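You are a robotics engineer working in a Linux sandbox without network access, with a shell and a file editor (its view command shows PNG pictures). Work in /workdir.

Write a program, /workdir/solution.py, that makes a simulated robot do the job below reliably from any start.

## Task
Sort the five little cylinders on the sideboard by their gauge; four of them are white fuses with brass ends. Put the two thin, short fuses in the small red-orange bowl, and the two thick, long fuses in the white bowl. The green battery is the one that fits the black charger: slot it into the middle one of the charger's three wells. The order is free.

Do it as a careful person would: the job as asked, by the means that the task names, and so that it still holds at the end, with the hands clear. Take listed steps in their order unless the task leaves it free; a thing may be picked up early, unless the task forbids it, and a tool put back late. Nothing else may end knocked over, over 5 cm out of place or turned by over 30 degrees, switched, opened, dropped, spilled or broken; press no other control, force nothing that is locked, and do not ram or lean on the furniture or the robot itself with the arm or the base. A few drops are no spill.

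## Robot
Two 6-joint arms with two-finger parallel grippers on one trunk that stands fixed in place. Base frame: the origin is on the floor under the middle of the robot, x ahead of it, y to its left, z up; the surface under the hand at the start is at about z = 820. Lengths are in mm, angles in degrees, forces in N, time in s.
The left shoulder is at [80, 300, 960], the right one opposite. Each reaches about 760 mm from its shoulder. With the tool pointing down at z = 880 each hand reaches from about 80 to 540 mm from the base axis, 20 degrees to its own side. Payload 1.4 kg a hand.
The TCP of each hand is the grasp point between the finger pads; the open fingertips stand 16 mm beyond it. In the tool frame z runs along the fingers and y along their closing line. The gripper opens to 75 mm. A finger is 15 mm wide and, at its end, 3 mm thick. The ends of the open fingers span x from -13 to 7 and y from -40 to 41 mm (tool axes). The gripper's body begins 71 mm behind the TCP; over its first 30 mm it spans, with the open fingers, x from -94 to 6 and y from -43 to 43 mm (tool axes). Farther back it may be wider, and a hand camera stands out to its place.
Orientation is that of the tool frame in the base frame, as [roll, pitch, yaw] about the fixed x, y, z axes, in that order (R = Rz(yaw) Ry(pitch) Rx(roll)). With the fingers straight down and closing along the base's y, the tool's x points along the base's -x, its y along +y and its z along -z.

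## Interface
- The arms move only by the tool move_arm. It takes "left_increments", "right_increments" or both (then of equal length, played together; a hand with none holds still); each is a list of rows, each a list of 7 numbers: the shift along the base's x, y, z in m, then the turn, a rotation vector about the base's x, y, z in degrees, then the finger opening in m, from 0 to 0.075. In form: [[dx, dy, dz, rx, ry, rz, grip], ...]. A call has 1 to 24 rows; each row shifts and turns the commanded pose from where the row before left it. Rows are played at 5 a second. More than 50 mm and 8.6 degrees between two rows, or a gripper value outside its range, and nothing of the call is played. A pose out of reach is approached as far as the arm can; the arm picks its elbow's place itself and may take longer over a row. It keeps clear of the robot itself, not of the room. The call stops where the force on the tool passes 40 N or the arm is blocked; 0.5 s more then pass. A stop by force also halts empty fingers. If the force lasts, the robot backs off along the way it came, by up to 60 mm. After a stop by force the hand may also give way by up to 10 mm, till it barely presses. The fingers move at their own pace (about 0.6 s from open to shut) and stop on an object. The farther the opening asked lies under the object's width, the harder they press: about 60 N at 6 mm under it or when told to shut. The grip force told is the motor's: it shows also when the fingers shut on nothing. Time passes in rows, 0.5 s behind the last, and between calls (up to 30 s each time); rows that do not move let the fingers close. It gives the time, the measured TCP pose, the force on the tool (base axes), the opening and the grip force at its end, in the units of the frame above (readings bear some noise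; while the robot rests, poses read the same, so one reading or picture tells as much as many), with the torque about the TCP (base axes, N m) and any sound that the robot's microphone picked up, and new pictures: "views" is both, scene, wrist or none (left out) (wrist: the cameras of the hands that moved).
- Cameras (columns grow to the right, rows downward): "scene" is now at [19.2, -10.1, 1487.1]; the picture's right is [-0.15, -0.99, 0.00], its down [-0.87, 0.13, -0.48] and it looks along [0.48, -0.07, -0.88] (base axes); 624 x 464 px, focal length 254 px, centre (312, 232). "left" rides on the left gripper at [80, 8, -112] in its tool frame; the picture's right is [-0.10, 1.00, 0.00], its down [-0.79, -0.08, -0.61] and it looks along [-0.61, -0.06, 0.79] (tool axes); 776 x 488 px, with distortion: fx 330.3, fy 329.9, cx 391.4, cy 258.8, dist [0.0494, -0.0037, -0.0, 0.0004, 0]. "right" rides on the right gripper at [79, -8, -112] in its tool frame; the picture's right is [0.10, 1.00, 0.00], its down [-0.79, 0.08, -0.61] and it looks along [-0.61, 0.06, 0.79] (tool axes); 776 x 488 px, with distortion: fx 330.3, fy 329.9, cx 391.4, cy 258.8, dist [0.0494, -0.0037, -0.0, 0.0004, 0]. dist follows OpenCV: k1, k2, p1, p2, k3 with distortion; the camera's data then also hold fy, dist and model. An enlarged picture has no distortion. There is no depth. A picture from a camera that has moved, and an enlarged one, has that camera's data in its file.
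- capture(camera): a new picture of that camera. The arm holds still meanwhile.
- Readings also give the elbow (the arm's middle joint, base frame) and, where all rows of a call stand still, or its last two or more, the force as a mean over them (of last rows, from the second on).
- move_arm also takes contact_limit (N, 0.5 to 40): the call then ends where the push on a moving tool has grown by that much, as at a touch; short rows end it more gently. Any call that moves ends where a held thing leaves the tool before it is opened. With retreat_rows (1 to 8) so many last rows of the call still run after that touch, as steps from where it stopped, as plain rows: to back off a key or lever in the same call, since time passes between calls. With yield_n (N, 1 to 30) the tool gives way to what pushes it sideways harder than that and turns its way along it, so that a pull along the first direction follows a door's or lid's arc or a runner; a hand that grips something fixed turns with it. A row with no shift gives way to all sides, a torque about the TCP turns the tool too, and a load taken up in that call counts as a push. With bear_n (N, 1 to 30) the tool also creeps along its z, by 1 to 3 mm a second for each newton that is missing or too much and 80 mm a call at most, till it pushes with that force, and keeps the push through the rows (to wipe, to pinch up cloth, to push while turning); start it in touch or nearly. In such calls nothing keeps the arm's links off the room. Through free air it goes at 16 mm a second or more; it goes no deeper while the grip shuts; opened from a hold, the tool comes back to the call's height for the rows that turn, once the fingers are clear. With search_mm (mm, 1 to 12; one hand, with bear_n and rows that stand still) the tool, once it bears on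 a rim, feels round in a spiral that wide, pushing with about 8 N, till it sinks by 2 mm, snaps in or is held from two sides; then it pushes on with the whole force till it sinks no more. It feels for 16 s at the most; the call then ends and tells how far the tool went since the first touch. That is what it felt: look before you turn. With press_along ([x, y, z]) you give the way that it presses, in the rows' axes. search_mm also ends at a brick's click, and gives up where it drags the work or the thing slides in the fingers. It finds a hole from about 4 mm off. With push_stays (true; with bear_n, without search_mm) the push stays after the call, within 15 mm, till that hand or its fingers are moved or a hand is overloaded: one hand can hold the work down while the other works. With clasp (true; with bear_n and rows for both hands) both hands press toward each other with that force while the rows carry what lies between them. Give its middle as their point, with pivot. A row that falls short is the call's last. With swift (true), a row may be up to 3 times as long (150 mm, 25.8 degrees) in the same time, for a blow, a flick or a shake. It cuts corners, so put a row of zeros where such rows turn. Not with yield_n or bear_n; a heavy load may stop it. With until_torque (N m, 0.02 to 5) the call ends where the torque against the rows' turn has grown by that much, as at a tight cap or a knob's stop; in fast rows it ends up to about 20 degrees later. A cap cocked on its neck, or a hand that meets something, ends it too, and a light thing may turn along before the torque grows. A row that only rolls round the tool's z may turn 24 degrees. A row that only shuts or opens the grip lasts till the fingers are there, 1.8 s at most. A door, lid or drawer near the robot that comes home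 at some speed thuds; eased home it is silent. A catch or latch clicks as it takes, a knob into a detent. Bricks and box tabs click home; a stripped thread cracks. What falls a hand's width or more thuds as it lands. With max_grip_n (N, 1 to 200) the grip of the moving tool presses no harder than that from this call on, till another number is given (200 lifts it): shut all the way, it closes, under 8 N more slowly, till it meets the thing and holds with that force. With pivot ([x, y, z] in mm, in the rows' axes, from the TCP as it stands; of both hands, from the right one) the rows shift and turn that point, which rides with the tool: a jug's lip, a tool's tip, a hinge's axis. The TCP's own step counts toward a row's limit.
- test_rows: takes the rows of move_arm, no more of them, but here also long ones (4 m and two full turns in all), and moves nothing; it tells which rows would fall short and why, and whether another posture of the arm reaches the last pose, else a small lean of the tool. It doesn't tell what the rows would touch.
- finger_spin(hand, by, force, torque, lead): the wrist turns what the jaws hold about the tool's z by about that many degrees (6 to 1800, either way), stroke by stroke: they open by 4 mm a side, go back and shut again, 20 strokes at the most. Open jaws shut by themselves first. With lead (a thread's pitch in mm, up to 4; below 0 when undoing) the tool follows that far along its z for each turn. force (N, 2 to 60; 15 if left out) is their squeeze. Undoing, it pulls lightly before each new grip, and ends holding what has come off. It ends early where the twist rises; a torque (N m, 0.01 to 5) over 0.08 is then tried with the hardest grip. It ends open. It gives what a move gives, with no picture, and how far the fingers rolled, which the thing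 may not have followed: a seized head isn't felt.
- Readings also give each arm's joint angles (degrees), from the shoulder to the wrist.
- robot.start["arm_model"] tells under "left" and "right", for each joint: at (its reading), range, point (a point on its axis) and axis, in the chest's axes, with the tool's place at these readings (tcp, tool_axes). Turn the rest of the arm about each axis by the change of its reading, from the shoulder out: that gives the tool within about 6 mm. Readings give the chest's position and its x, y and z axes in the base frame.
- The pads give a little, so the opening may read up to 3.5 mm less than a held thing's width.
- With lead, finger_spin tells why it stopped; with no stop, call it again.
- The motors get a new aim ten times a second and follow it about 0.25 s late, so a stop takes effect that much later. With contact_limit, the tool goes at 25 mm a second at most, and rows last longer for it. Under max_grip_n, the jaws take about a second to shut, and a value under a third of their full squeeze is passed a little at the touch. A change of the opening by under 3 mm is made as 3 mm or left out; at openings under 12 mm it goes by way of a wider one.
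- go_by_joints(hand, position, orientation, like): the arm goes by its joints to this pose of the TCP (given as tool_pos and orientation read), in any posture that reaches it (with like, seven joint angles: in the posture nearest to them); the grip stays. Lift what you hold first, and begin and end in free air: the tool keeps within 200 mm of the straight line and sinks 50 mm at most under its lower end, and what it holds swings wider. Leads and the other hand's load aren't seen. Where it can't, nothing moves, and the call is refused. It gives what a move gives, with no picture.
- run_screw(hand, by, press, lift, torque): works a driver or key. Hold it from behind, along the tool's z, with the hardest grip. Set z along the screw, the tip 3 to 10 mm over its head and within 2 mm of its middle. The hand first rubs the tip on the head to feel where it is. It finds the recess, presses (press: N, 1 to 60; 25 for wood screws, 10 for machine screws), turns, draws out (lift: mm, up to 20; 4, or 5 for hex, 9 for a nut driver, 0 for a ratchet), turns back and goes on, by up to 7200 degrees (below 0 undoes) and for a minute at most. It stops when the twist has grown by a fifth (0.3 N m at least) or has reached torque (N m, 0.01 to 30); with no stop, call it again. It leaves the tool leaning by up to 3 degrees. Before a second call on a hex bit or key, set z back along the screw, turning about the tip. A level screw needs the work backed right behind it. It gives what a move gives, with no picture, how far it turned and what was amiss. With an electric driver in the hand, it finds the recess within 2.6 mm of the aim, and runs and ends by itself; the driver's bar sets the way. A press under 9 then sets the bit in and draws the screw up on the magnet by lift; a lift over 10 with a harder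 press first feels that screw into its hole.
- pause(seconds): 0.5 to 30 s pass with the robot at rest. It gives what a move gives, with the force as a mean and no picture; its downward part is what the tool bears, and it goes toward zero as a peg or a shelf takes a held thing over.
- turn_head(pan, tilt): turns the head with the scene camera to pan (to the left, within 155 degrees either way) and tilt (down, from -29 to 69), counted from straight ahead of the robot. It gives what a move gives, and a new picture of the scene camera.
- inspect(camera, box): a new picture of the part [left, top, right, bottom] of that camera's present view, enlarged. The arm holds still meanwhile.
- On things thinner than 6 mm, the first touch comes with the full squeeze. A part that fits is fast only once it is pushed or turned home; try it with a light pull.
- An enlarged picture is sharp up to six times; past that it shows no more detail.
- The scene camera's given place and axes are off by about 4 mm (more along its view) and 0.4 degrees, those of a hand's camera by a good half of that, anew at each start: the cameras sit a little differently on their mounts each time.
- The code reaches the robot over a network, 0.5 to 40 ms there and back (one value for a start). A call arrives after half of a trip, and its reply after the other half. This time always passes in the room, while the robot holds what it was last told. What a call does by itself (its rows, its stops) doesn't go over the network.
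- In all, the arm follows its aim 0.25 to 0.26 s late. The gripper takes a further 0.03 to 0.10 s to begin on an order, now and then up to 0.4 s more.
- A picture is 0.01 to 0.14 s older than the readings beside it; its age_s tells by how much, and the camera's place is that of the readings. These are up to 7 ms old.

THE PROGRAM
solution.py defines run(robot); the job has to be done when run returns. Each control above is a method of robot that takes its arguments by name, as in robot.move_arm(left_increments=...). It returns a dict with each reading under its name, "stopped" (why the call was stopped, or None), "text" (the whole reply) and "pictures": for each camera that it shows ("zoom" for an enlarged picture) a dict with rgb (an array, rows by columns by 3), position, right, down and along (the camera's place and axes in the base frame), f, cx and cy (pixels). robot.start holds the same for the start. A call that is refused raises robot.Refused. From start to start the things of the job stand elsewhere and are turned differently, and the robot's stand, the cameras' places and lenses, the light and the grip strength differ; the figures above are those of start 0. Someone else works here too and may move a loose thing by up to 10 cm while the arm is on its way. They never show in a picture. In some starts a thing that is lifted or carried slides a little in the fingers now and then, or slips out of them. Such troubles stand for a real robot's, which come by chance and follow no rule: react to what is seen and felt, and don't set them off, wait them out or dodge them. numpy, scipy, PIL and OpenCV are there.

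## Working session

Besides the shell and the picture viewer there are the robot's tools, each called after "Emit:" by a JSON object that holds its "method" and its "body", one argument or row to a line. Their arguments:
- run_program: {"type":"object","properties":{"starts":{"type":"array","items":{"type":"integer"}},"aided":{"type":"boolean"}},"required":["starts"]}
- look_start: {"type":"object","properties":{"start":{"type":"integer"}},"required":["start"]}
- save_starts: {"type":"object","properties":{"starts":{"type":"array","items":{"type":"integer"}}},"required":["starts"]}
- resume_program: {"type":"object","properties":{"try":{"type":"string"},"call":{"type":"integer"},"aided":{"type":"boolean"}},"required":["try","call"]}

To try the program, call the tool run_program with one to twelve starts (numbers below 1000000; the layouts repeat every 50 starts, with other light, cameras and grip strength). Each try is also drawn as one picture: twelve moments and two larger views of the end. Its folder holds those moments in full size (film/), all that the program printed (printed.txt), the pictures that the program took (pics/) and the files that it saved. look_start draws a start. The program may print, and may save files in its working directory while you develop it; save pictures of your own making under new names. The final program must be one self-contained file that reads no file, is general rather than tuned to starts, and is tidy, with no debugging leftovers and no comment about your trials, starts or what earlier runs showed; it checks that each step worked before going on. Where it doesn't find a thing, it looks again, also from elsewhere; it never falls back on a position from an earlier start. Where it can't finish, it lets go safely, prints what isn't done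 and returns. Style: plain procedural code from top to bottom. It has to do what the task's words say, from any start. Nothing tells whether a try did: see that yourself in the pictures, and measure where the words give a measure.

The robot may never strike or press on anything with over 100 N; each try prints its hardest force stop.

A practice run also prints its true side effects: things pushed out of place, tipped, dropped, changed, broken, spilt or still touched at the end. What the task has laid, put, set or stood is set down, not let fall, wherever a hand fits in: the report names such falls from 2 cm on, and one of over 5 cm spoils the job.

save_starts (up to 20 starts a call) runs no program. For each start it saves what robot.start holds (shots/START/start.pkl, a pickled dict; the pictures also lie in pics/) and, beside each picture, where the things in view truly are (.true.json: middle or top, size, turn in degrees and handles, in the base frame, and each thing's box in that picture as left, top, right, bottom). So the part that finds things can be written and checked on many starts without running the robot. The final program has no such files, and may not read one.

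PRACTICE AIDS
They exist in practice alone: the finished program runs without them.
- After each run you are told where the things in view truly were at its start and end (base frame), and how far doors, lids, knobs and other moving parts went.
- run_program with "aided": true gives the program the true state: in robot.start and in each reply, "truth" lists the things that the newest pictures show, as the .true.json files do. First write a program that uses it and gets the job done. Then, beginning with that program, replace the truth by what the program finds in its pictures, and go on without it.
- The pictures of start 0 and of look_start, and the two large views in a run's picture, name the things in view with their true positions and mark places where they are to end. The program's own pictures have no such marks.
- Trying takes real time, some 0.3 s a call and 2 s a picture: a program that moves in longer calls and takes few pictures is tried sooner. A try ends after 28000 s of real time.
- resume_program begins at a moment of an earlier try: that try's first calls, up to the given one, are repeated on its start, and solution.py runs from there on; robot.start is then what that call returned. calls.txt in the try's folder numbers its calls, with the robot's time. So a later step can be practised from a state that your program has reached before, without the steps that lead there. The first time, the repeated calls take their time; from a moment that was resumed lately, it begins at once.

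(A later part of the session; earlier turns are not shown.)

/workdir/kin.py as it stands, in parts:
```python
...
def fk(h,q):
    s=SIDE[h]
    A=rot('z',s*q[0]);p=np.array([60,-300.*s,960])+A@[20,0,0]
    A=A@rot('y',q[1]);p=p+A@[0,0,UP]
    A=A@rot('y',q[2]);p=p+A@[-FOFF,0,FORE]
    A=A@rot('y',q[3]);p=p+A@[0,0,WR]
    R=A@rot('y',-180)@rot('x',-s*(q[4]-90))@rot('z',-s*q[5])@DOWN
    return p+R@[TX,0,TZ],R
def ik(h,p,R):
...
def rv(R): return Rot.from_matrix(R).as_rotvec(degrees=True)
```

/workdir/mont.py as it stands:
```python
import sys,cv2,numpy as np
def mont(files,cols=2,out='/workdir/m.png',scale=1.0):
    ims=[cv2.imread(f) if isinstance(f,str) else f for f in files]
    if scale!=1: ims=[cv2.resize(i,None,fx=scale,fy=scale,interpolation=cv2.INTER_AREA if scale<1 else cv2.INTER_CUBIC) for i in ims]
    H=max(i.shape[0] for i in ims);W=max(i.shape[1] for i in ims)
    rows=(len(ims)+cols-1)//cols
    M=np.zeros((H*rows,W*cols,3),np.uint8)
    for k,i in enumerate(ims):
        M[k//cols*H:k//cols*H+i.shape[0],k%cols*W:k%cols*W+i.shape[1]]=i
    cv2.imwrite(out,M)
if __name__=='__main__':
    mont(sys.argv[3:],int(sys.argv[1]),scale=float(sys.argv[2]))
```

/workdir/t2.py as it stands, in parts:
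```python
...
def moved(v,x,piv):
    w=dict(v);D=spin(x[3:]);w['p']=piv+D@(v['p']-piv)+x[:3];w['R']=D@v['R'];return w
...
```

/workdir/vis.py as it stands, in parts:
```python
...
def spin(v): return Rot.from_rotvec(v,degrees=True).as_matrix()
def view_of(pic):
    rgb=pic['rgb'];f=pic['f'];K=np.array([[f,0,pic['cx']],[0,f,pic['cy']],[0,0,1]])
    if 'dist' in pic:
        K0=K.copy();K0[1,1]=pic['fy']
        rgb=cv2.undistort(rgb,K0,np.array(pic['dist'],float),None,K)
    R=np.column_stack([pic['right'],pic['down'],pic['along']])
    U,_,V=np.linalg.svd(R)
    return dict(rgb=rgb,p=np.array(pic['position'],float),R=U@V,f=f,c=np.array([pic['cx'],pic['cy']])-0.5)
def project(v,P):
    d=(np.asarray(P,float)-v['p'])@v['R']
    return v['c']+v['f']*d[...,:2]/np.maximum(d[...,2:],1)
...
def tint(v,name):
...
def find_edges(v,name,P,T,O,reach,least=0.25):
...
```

```bash
cd /workdir && cat > q.py <<'E'
import json,pickle,numpy as np
for s in (0,1,2,8,11):
    T={}
    for c in ['scene','left','right']:
        for t in json.load(open(f'shots/{s}/pics/000_{c}.true.json'))['things']:
            T[(t['name'],tuple(t.get('centre',t.get('top'))))]=t
    print('==',s)
    for (n,c),t in sorted(T.items()):
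        if s==0 or not any(k in n for k in ['fuse','bowl','rech','switch','battery']): print('  ',n,c,t.get('size'),t.get('yaw'))
E
python3 q.py; ls runs/007_start0/pics runs/005_start8/pics | head -80; cat t4.py | head -40
```

```text
== 0
   30 A cartridge fuse (430.0, -138.0, 827.0) [14.0, 50.0, 14.0] 7.0
   30 A cartridge fuse (478.0, -65.0, 827.0) [14.0, 50.0, 14.0] -3.0
   60 A cartridge fuse (492.0, 106.0, 830.0) [21.0, 76.0, 21.0] -92.0
   60 A cartridge fuse (515.0, -171.0, 830.0) [21.0, 76.0, 21.0] -75.0
   bedding drawer (545.0, -607.0, 713.0) None None
   charger switch (612.0, 0.0, 863.0) None None
   charger well 2 (650.0, 20.0, 832.0) [18.0, 18.0] -90.0
   games drawer (546.0, -90.0, 713.0) None None
   key card (490.0, 530.0, 821.0) [54.0, 85.0, 1.0] 102.0
   mosquito vaporiser (680.0, 240.0, 835.0) [100.0, 100.0, 30.0] -90.0
   rechargeable battery (535.0, -95.0, 845.0) [14.0, 14.0, 50.0] -120.0
   router (730.0, -280.0, 905.0) [180.0, 140.0, 171.0] -90.0
   safe door (520.0, -640.0, 942.0) None None
   salsa bowl (451.0, -296.0, 842.0) [100.0, 100.0, 43.0] -140.0
   sideboard top drawer (537.0, 417.0, 652.0) None None
   soup bowl (473.0, 263.0, 852.0) [132.0, 132.0, 65.0] 18.0
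== 1
   charger well 2 (700.0, -30.0, 832.0) [18.0, 18.0] -90.0
   dynamo torch (747.0, 431.0, 840.0) [56.0, 146.0, 41.0] -100.0
   games drawer (596.0, -140.0, 713.0) None None
   key card (540.0, 480.0, 821.0) [54.0, 85.0, 1.0] 102.0
   mosquito vaporiser (730.0, 190.0, 835.0) [100.0, 100.0, 30.0] -90.0
   router (780.0, -330.0, 905.0) [180.0, 140.0, 171.0] -90.0
   sideboard top drawer (587.0, 367.0, 652.0) None None
== 2
   charger well 2 (650.0, -30.0, 832.0) [18.0, 18.0] -90.0
   games drawer (546.0, -140.0, 713.0) None None
   key card (490.0, 480.0, 821.0) [54.0, 85.0, 1.0] 102.0
   mosquito vaporiser (680.0, 190.0, 835.0) [100.0, 100.0, 30.0] -90.0
   mosquito vaporiser cord (793.0, 200.0, 884.0) None None
   router (730.0, -330.0, 905.0) [180.0, 140.0, 171.0] -90.0
   sideboard top drawer (537.0, 367.0, 652.0) None None
== 8
   charger well 2 (650.0, -30.0, 832.0) [18.0, 18.0] -90.0
   games drawer (546.0, -140.0, 713.0) None None
   key card (490.0, 480.0, 821.0) [54.0, 85.0, 1.0] 102.0
   mosquito vaporiser (680.0, 190.0, 835.0) [100.0, 100.0, 30.0] -90.0
   mosquito vaporiser cord (793.0, 200.0, 884.0) None None
   router (730.0, -330.0, 905.0) [180.0, 140.0, 171.0] -90.0
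   sideboard top drawer (537.0, 367.0, 652.0) None None
== 11
   charger well 2 (650.0, 20.0, 832.0) [18.0, 18.0] -90.0
   dynamo torch (697.0, 481.0, 840.0) [56.0, 146.0, 41.0] -100.0
   games drawer (546.0, -90.0, 713.0) None None
   key card (490.0, 530.0, 821.0) [54.0, 85.0, 1.0] 102.0
   mosquito vaporiser (680.0, 240.0, 835.0) [100.0, 100.0, 30.0] -90.0
   router (730.0, -280.0, 905.0) [180.0, 140.0, 171.0] -90.0
   sideboard top drawer (537.0, 417.0, 652.0) None None
runs/005_start8/pics:
000_left.json
000_left.png
000_right.json
000_right.png
000_scene.json
000_scene.png
006_scene.json
006_scene.png
007_zoom.json
007_zoom.png
008_zoom.json
008_zoom.png
009_zoom.json
009_zoom.png
010_zoom.json
010_zoom.png
011_right.json
011_right.png
012_right.json
012_right.png
013_right.json
013_right.png
015_right.json
015_right.png
016_right.json
016_right.png
018_right.json
018_right.png
019_right.json
019_right.png
020_right.json
020_right.png
022_right.json
022_right.png
023_right.json
023_right.png
024_right.json
024_right.png
073_left.json
073_left.png
074_left.json
074_left.png
075_left.json
075_left.png
077_left.json
077_left.png
078_left.json
078_left.png
080_left.json
080_left.png
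081_left.json
081_left.png
082_left.json
082_left.png
084_left.json
084_left.png
085_left.json
085_left.png
086_left.json
086_left.png

runs/007_start0/pics:
000_left.json
000_left.png
000_right.json
000_right.png
000_scene.json
000_scene.png
006_scene.json
006_scene.png
007_zoom.json
007_zoom.png
008_zoom.json
008_zoom.png
009_zoom.json
009_zoom.png
010_left.json
010_left.png
011_zoom.json
import pickle
from vis import *
from kin import *
from mont import mont
log=pickle.load(open('runs/006_start0/log.pkl','rb'));ims=[]
for r in log:
    if r['tag']=='scene':
        v=view_of(r['pictures']['zoom']);p,R=r['pose'];im=(255*(v['rgb'][...,::-1]/255.)**0.6).astype(np.uint8).copy()
        ax=0 if abs(R[:,1]@unit(p-v['p']))>0.7 else 1
        for a in range(-100,101,20):
            for z in range(-200,21,20):
                t=np.zeros(3);t[ax]=a;t[2]=z;q=project(v,p+R@t)
                cv2.circle(im,(int(q[0]+.5),int(q[1]+.5)),2 if a==0 or z==0 else 1,(0,0,255) if a>=0 else (0,200,0),-1)
        ims.append(im)
mont(ims,2,scale=1.4)
```

```bash
cd /workdir && cat > q.py <<'E'
import pickle,cv2
from mont import mont
ims=[]
for s in (0,8):
    log=pickle.load(open(f'runs/005_start{s}/log.pkl','rb'))
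    z=[r['pictures']['zoom']['rgb'][...,::-1] for r in log if r['tag']=='scene']
    ims+=z[:2]
mont(ims,2)
E
python3 q.py
```

```text
(no output)
```

View /workdir/m.png

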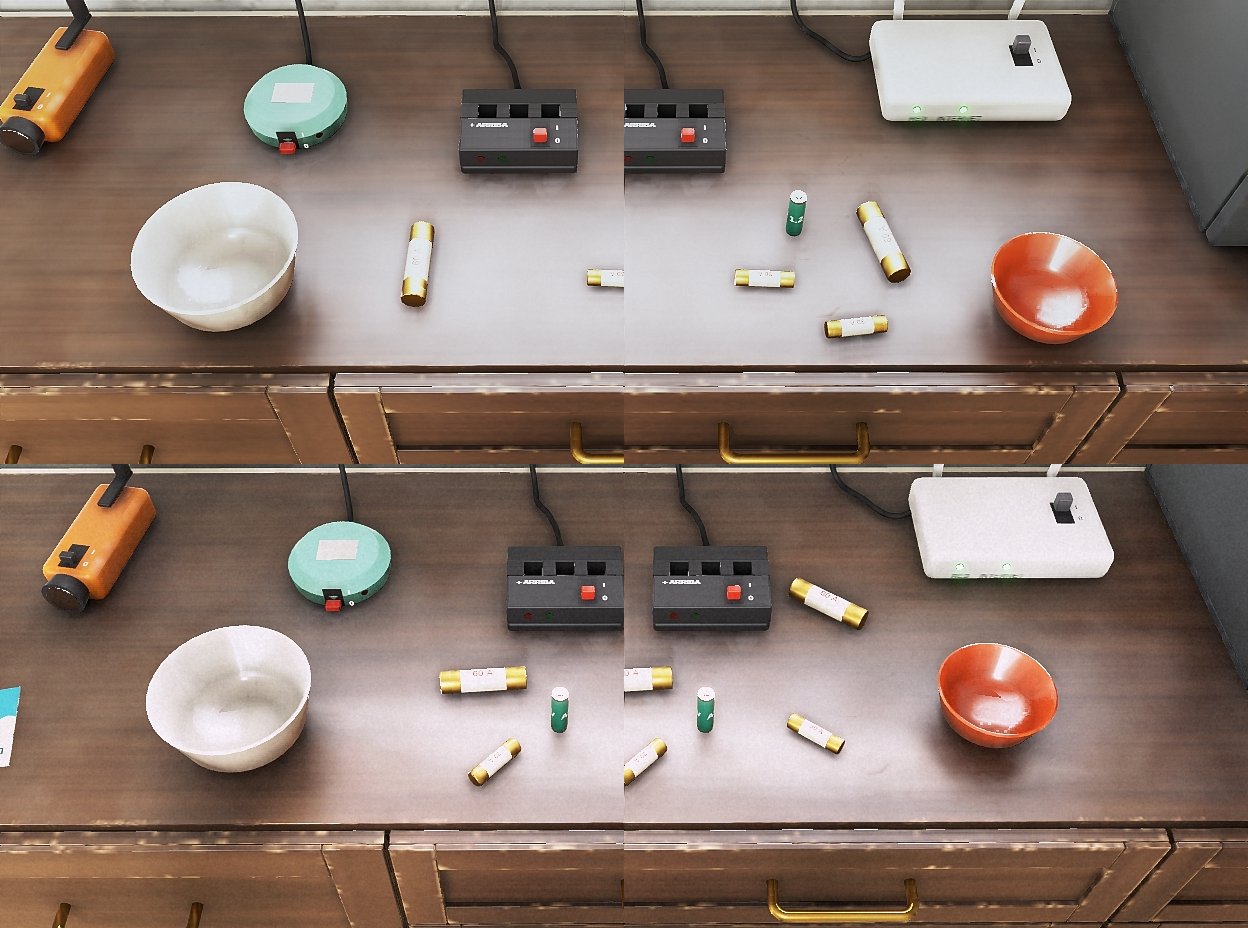

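```bash
cd /workdir && cat > q.py <<'E'
import pickle,cv2
from mont import mont
log=pickle.load(open(f'runs/007_start0/log.pkl','rb'))
ims=[]
for r in log:
    if 'zoom' in r['pictures']:
        print(r['tag']); ims.append(r['pictures']['zoom']['rgb'][...,::-1])
mont([ims[i] for i in (0,1,2,3,5,8)],2,scale=0.9)
E
python3 q.py
```

```text
scene
scene
scene
side
charger
charger
fuse
side
fuse
charger
held
lying
scene
```

View /workdir/m.png

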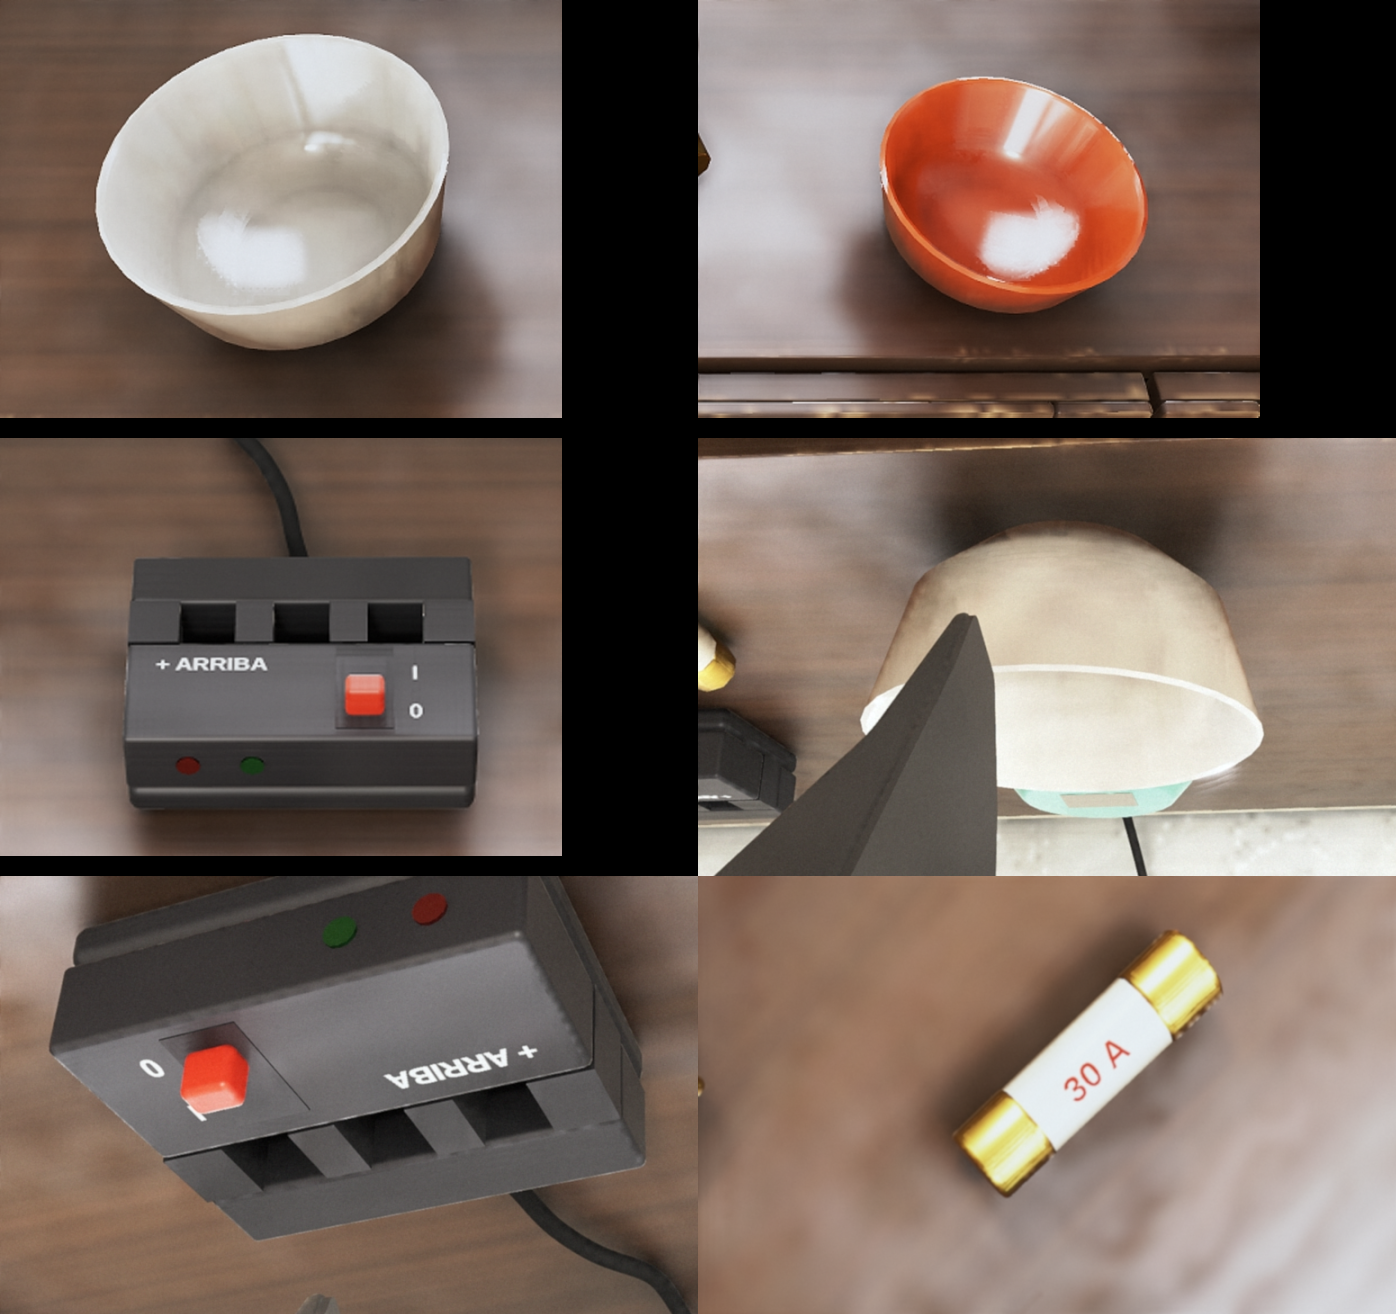

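```bash
cd /workdir && cat > q.py <<'E'
import pickle,cv2
from vis import *
from mont import mont
from scipy.optimize import least_squares
np.set_printoptions(precision=1,suppress=True,linewidth=200)
log=pickle.load(open(f'runs/007_start0/log.pkl','rb'))
Z=[view_of(r['pictures']['zoom']) for r in log if 'zoom' in r['pictures']]
def ring(c,r,z,n=90):
    t=np.linspace(0,2*np.pi,n,endpoint=False);u=np.c_[np.cos(t),np.sin(t),0*t]
    return np.r_[c[:2],z]+r*u,np.cross([0,0,1],u),u
ims=[]
for v,c,R,H,name,rings in ((Z[0],np.array([473,263,0.]),66,65,'light',[(55,19.5),(33,0),(52,21),(30,4)]),(Z[1],np.array([451,-296,0.]),50,43,'red',[(42,13),(25,0),(39,15),(22,4)])):
    x=np.r_[c[:2],R]
    for reach in (20,10,5,3):
        P,T,O=ring(x,x[2],820+H);e,n,ok=find_edges(v,name,P,T,O,reach,0.1)
        if name=='red': ok&=O[:,0]>-0.1
        x=least_squares(lambda y:np.sum((project(v,ring(y,y[2],820+H)[0])-e)*n,1)[ok],x,loss='soft_l1').x
    print(x)
    im=cv2.resize(v['rgb'][...,::-1],None,fx=2,fy=2,interpolation=cv2.INTER_CUBIC)
    for (r,z),col in zip([(x[2],H)]+rings,[(255,0,0),(0,255,0),(255,255,0),(255,0,255),(0,0,0)]):
        for q in project(v,ring(x,r,820+z,60)[0]): cv2.circle(im,(int(2*q[0]+1),int(2*q[1]+1)),2,col,-1)
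    ims.append(im[40:840,180:1040])
mont(ims,2,scale=0.85)
E
python3 q.py
```

```text
[472.3 257.8  65.8]
[ 451.7 -301.3   48.5]
```

View /workdir/m.png

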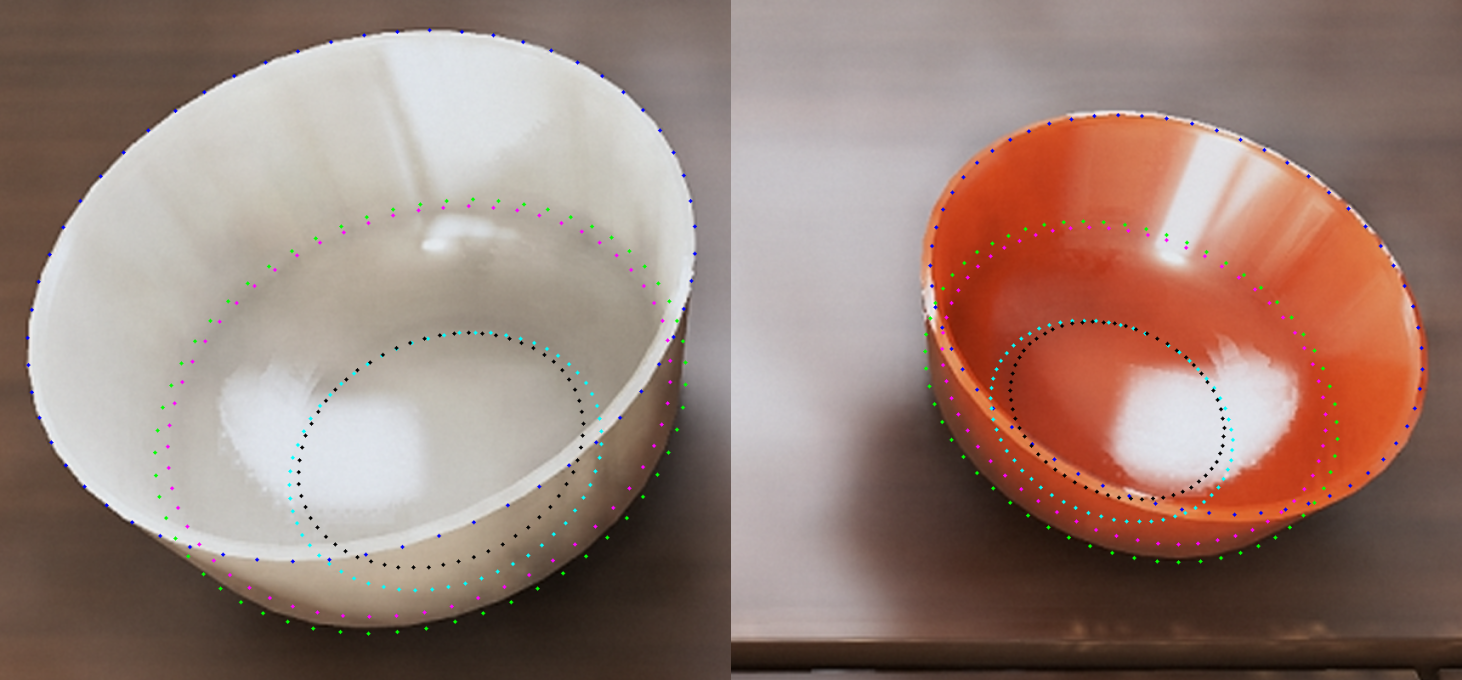

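```bash
cd /workdir && grep -n "cal" exp2.py exp3.py | head; sed -n '/for h in (/,/park(h)/p' exp2.py | head -30; cat > q.py <<'E'
import pickle,itertools
from vis import *
from kin import *
from scipy.optimize import least_squares
np.set_printoptions(precision=1,suppress=True,linewidth=200)
D=pickle.load(open('cal.pkl','rb'))
def res(y,L,h):
    out=[]
    for q,p,R,x,n,med,cp,cR in L:
        q=ik(h,p,R);P,Q=fk(h,q+y[:6]);P=P+y[12:15]
        c=R.T@(cp-p)+y[6:9];Cr=spin(y[9:12])@R.T@cR
        D_=spin(x[3:]);tp=p+D_@(cp-p)+x[:3];tR=D_@cR
        er=rv(Q@Cr@tR.T)
        ep=P+Q@c-tp+np.cross(np.radians(er),p+[0,0,-100]-cp)
        out.append(np.r_[ep,er*3])
    return np.array(out)
for l in D[(0,'right')]: print(l[0],l[1],l[4],round(l[5],2))
for sub in ((0,1,2),(0,3,4),(0,2,3,4),(1,3,4,7),(0,3,4,6,9)):
    E=[]
    for (s,h),L in D.items():
        S=[L[i] for i in sub if L[i][4]>60 and L[i][5]<1]
        r=least_squares(lambda y:np.r_[res(y,S,h).ravel(),y[:6]/3,y[6:9]/1.5,y[9:12]/.2,y[12:]/8],np.zeros(15))
        E.append(res(r.x,[l for i,l in enumerate(L) if i not in sub and l[4]>120 and l[5]<1],h))
    E=np.vstack(E);print(sub,np.sqrt((E**2).mean(0)),np.abs(E).max(0))
E
python3 q.py
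```

```text
exp2.py:49:            go(h,base+u*r_+[0,0,z],frame(az+da,t,ro),views='wrist',tag='cal')
      for h in ('right','left'):
        s=SIDE[h]
        az=np.degrees(np.arctan2(mid[1]+300*s,mid[0]-60))
        u=np.array([np.cos(np.radians(az)),np.sin(np.radians(az)),0])
        base=np.array([60,-300*s,0])
        for (r_,z,da,t,ro) in [(380,980,0,10,0),(440,960,0,15,0),(460,960,0,15,60),(490,960,0,15,100),(460,960,0,15,-60),(490,960,0,15,-100),(430,950,25,25,0),(430,950,-25,25,0),(400,950,0,40,0),(540,950,0,30,0),(370,930,0,50,0)]:
            go(h,base+u*r_+[0,0,z],frame(az+da,t,ro),views='wrist',tag='cal')
        if h=='right':
            p=base+u*640+[0,0,960];R=frame(az,55)
            go(h,p,R)
            for d in [(0,0,-2)]*6+[(0,0,2)]*6+[tuple(-2*u)]*6+[tuple(2*u)]*6+[(-2*u[1],2*u[0],0)]*5+[(2*u[1],-2*u[0],0)]*6+[(0,0,0)]*3:
                p=p+d;go(h,p,R,tag='step')
            go(h,base+u*400+[0,0,980],frame(az,30))
        park(h)
[27.4 23.9 74.5 71.3 90.1  0. ] [ 395.5 -126.   980.8] 190 0.63
[27.5 33.9 64.  67.3 90.1 -0.1] [447.9 -98.  961.4] 227 0.73
[22.9 35.1 64.7 66.  89.  54.6] [466.1 -86.1 955. ] 204 0.51
[22.1 35.1 66.2 64.2 88.4 94.2] [492.8 -72.  956.7] 180 0.68
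[ 32.6  35.   65.   66.   91.  -55. ] [465.9 -87.2 954.1] 193 0.9
[ 33.4  34.9  66.8  63.9  91.3 -94.3] [491.8 -72.2 954.7] 169 0.7
[ 26.1  23.4  84.3  50.6  79.5 -25. ] [ 439.5 -100.6  946.7] 184 0.94
[ 29.4  22.4  84.8  50.1 100.5  24.1] [ 439.7 -100.8  951.7] 226 0.48
[ 27.9   3.7 114.2  22.9  90.2   0.2] [ 413.1 -113.5  947.8] 223 0.57
[27.7 44.4 51.3 53.7 89.8 -0.2] [537.  -49.2 954.2] 82 0.37
[ 28.2  -6.9 134.4   3.3  90.5   0.1] [ 389.  -125.4  930.3] 218 0.46
(0, 1, 2) [2.3 1.8 1.7 1.1 1.4 1. ] [7.7 5.6 4.7 3.  4.6 2.4]
(0, 3, 4) [2.  1.9 1.6 0.8 1.2 0.8] [7.5 7.  5.5 2.  3.6 2.9]
(0, 2, 3, 4) [2.1 1.9 1.6 0.8 1.2 0.7] [7.6 6.8 5.  2.1 3.8 2.4]
(1, 3, 4, 7) [1.4 1.3 1.3 0.7 1.2 0.8] [4.3 3.7 3.6 1.9 3.7 2.7]
(0, 3, 4, 6, 9) [1.4 1.4 1.3 0.8 1.1 0.8] [4.2 4.7 2.9 1.7 2.9 2.9]
```

```bash
cd /workdir && cat > q.py <<'E'
import pickle,cv2
from vis import *
from mont import mont
np.set_printoptions(precision=1,suppress=True,linewidth=200)
ims=[]
def show(m,lo,hi): return cv2.cvtColor(np.clip((m-lo)/(hi-lo)*255,0,255).astype(np.uint8),cv2.COLOR_GRAY2BGR)
V=[]
for s in (0,1,8,11):
    log=pickle.load(open(f'runs/005_start{s}/log.pkl','rb'))
    V.append(view_of([r for r in log if r['tag']=='scene'][3]['pictures']['zoom']))
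log=pickle.load(open(f'runs/007_start0/log.pkl','rb'))
V+=[view_of(r['pictures']['zoom']) for r in log if r['tag']=='charger'][::2]
rows=[[],[],[]]
for v in V:
    r,g,b=cv2.split(cv2.GaussianBlur(v['rgb'].astype(np.float32),(0,0),0.8));top=np.maximum(np.maximum(r,g),b)+40
    f=lambda i:cv2.resize(i,(312,232),interpolation=cv2.INTER_AREA)
    ims+=[f(v['rgb'][...,::-1]),f(show(-np.log(top-25),-5.5,-2.8)),f(show((b-r)/top,-.3,.1)),f(show(4*(b-r)/top-0.6*np.log(top),-4,-2.3))]
mont(ims,4)
E
python3 q.py
```

```text
(no output)
```

View /workdir/m.png

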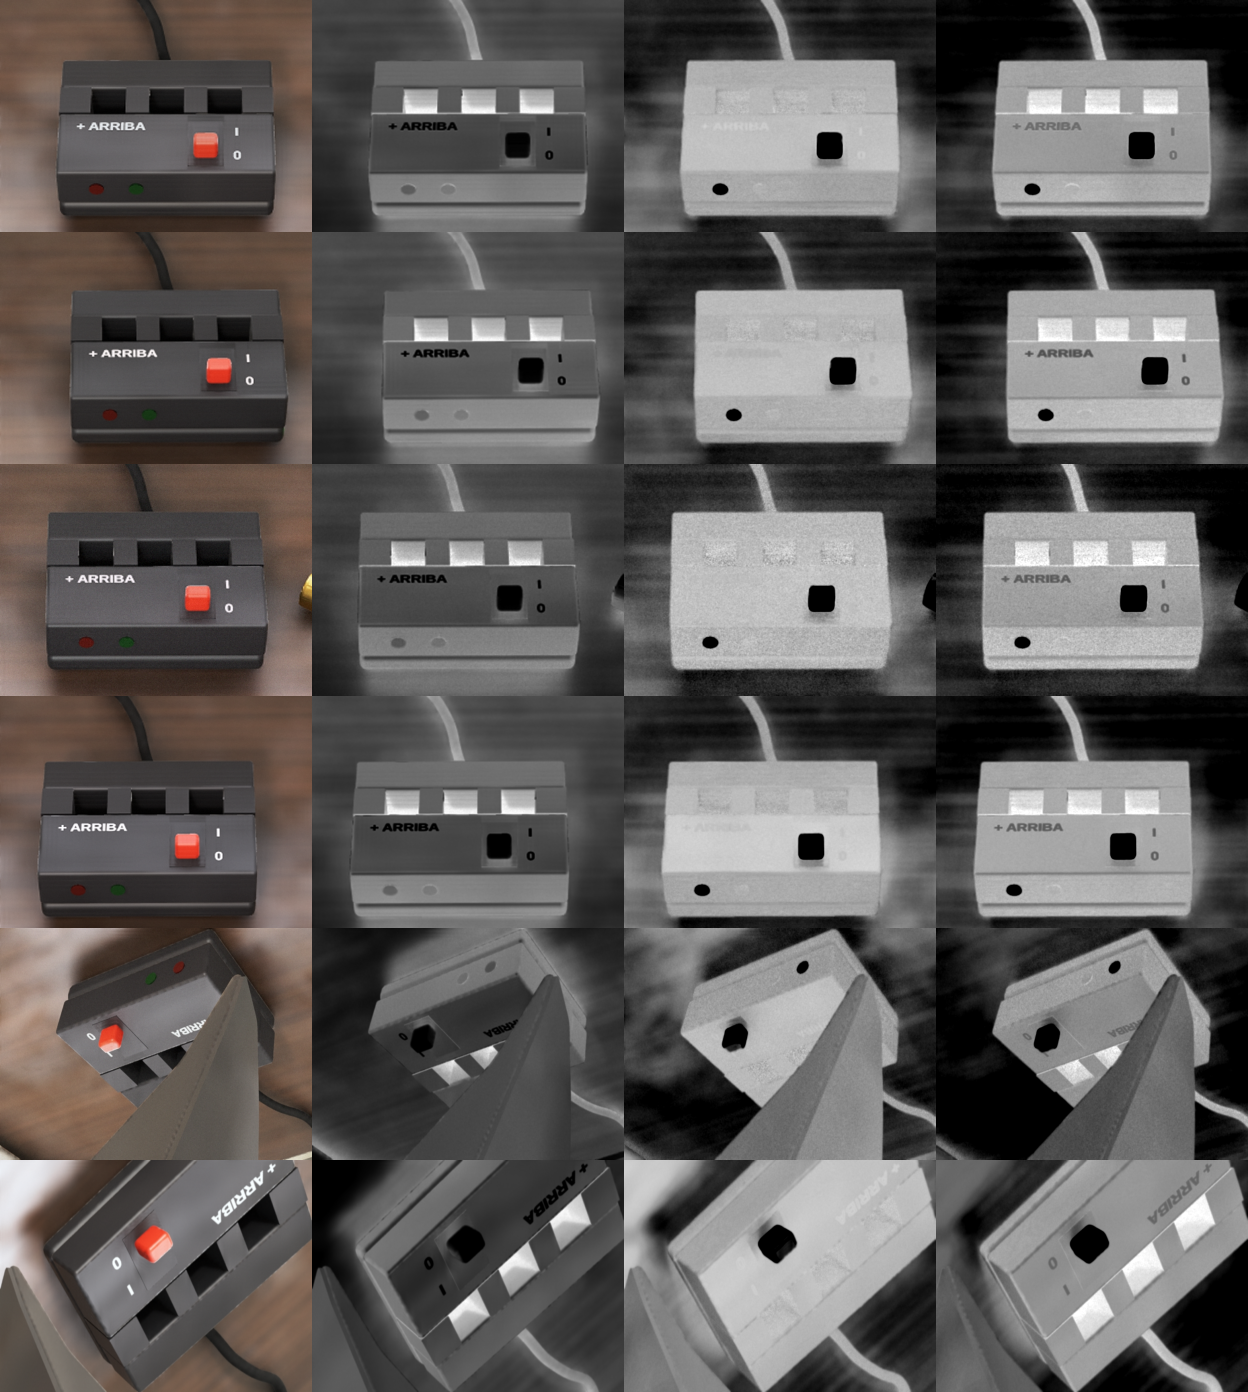

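```bash
cd /workdir && cat > q.py <<'E'
import pickle,cv2
from vis import *
from t2 import moved
from mont import mont
from scipy.optimize import least_squares
np.set_printoptions(precision=2,suppress=True,linewidth=200)
V=[]
for s in (0,1,8,11):
    log=pickle.load(open(f'runs/005_start{s}/log.pkl','rb'))
    T=[r for r in log if r['tag']=='head'][0]['truth'];W=np.array([t['top'] for t in T if 'well' in t['name']][0])+[0,0,24.]
    V.append((view_of([r for r in log if r['tag']=='scene'][3]['pictures']['zoom']),W))
log=pickle.load(open(f'runs/007_start0/log.pkl','rb'))
Z=[view_of(r['pictures']['zoom']) for r in log if r['tag']=='charger']
# hand-picked corners of the wells
from kin import *
W0=np.array([650,20,856.])
def sq(y,h=9,n=4):
    P,T,O=[],[],[]
    for o in np.array([[1,0,0],[-1,0,0],[0,1,0],[0,-1,0.]]):
        t=np.cross([0,0,1],o)
        for u in np.linspace(-.65,.65,n): P.append([0,y,0]+h*o+h*u*t);T.append(t);O.append(o)
    return np.array(P),np.array(T),np.array(O)
P,T,O=(np.vstack(z) for z in zip(*[sq(y) for y in (-30,0,30)]))
ims=[]
for k,(v,W) in enumerate(V[:2]+[(z,W0) for z in Z[1:]]):
    m=cv2.GaussianBlur(tint(v,'dark'),(0,0),8)-cv2.GaussianBlur(tint(v,'dark'),(0,0),25);rd=cv2.GaussianBlur(tint(v,'red'),(0,0),12)
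    best=[]
    for a in np.arange(-24,25,1.):
      for b in np.arange(-24,25,1.):
        for c in (-6,-3,0,3,6):
          w=moved(v,np.r_[a,b,0,0,0,c],W);px=project(w,W+np.array([[0,-30,0],[0,0,0],[0,30,0],[-38,-20,7]]))
          best.append((map_coordinates(m,px[:3].T[::-1],order=1).sum()+2*map_coordinates(rd,px[3:].T[::-1],order=1).sum(),a,b,c))
    _,a,b,c=max(best);x=np.r_[a,b,0,0,0,c]
    for reach in (16,10,6,4):
        e,n,ok=find_edges(moved(v,x,W),'dark',P+W,T,O,reach,0.1)
        r=least_squares(lambda y:np.r_[np.sum((project(moved(v,y,W),P+W)-e)*n,1)[ok],y[:3]/20,y[3:]/(0.4 if k<2 else 3)],x,loss='soft_l1');x=r.x
    print(x,ok.sum(),r.fun[:-6].round(1))
    w=moved(v,x,W)
    im=(255*(v['rgb'][...,::-1]/255.)**0.6).astype(np.uint8).copy()
    def line(a,b,col): cv2.line(im,*[tuple(int(16*t) for t in project(w,W+np.array(q))) for q in (a,b)],col,1,cv2.LINE_AA,4)
    def box(lo,hi,col):
        for i in range(3):
            for u in (lo,hi):
                for t in (lo,hi):
                    a=np.array(lo,float);a[(i+1)%3]=u[(i+1)%3];a[(i+2)%3]=t[(i+2)%3];b=a.copy();b[i]=hi[i];line(a,b,col)
    box([-50,-55,-36],[30,55,0],(0,255,0));box([-44,-26,0],[-32,-14,13],(255,255,0))
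    for y in (-30,0,30): box([-9,y-9,0],[9,y+9,0],(255,0,255))
    ims.append(im)
mont(ims,2)
E
python3 q.py
```

```text
[-1.82  4.65  3.11  0.14 -0.46  0.01] 48 [ 0.1  0.1  0.1  0.1  0.9  0.2  0.1  0.1  1.   1.2  1.3  1.4  1.   0.6  0.3 -0.   0.2  0.2  0.2  0.3  0.1  0.1  0.  -0.   2.1  0.5  0.6  1.   1.   0.3  0.2  0.1  0.2  0.2  0.2  0.4  0.3  0.2  0.2
  0.2  1.4  0.3 -0.3 -0.5  1.2  1.3  1.4  1.4]
[-13.34   8.88  11.87   0.16  -0.86  -0.02] 48 [-0.   0.   0.   0.2  0.1  0.1  0.   0.   2.3  3.   2.9  2.7  4.5  3.1  0.7 -0.9  0.3  0.1  0.2  0.2  0.3  0.3  0.3  0.3  0.8  1.1  1.5  1.6  2.9  1.8  0.6 -0.1  0.5  0.5  0.6  0.5  0.4  0.3  0.3
  0.3 -0.5 -0.1  0.1  0.1  1.   0.6  0.5  0.7]
[-4.31 -2.48  2.05  1.52 -2.16 -1.61] 45 [ 0.3  0.1  0.4  0.1  0.4  0.2  0.2 -0.   1.1  1.   0.8  0.7  1.1  0.8  0.5  0.3 -0.2 -0.2  0.2 -0.3  0.1  0.3 -0.   0.1  1.2  1.1  1.2  1.1  0.6  0.5  0.3  0.1  0.3  0.4  0.  -0.4 -0.1 -0.  -0.1
 -0.3 -1.6  0.4  0.3  0.3  0.4]
[ 21.76  -7.08  -5.1    6.7  -15.82   4.85] 17 [ 0.1  0.9 -3.5  0.5  0.9 -0.3  1.5 -2.7  2.7  1.6 -0.7  0.1  0.1 -2.1  0.4  0.1 -1.2]
```

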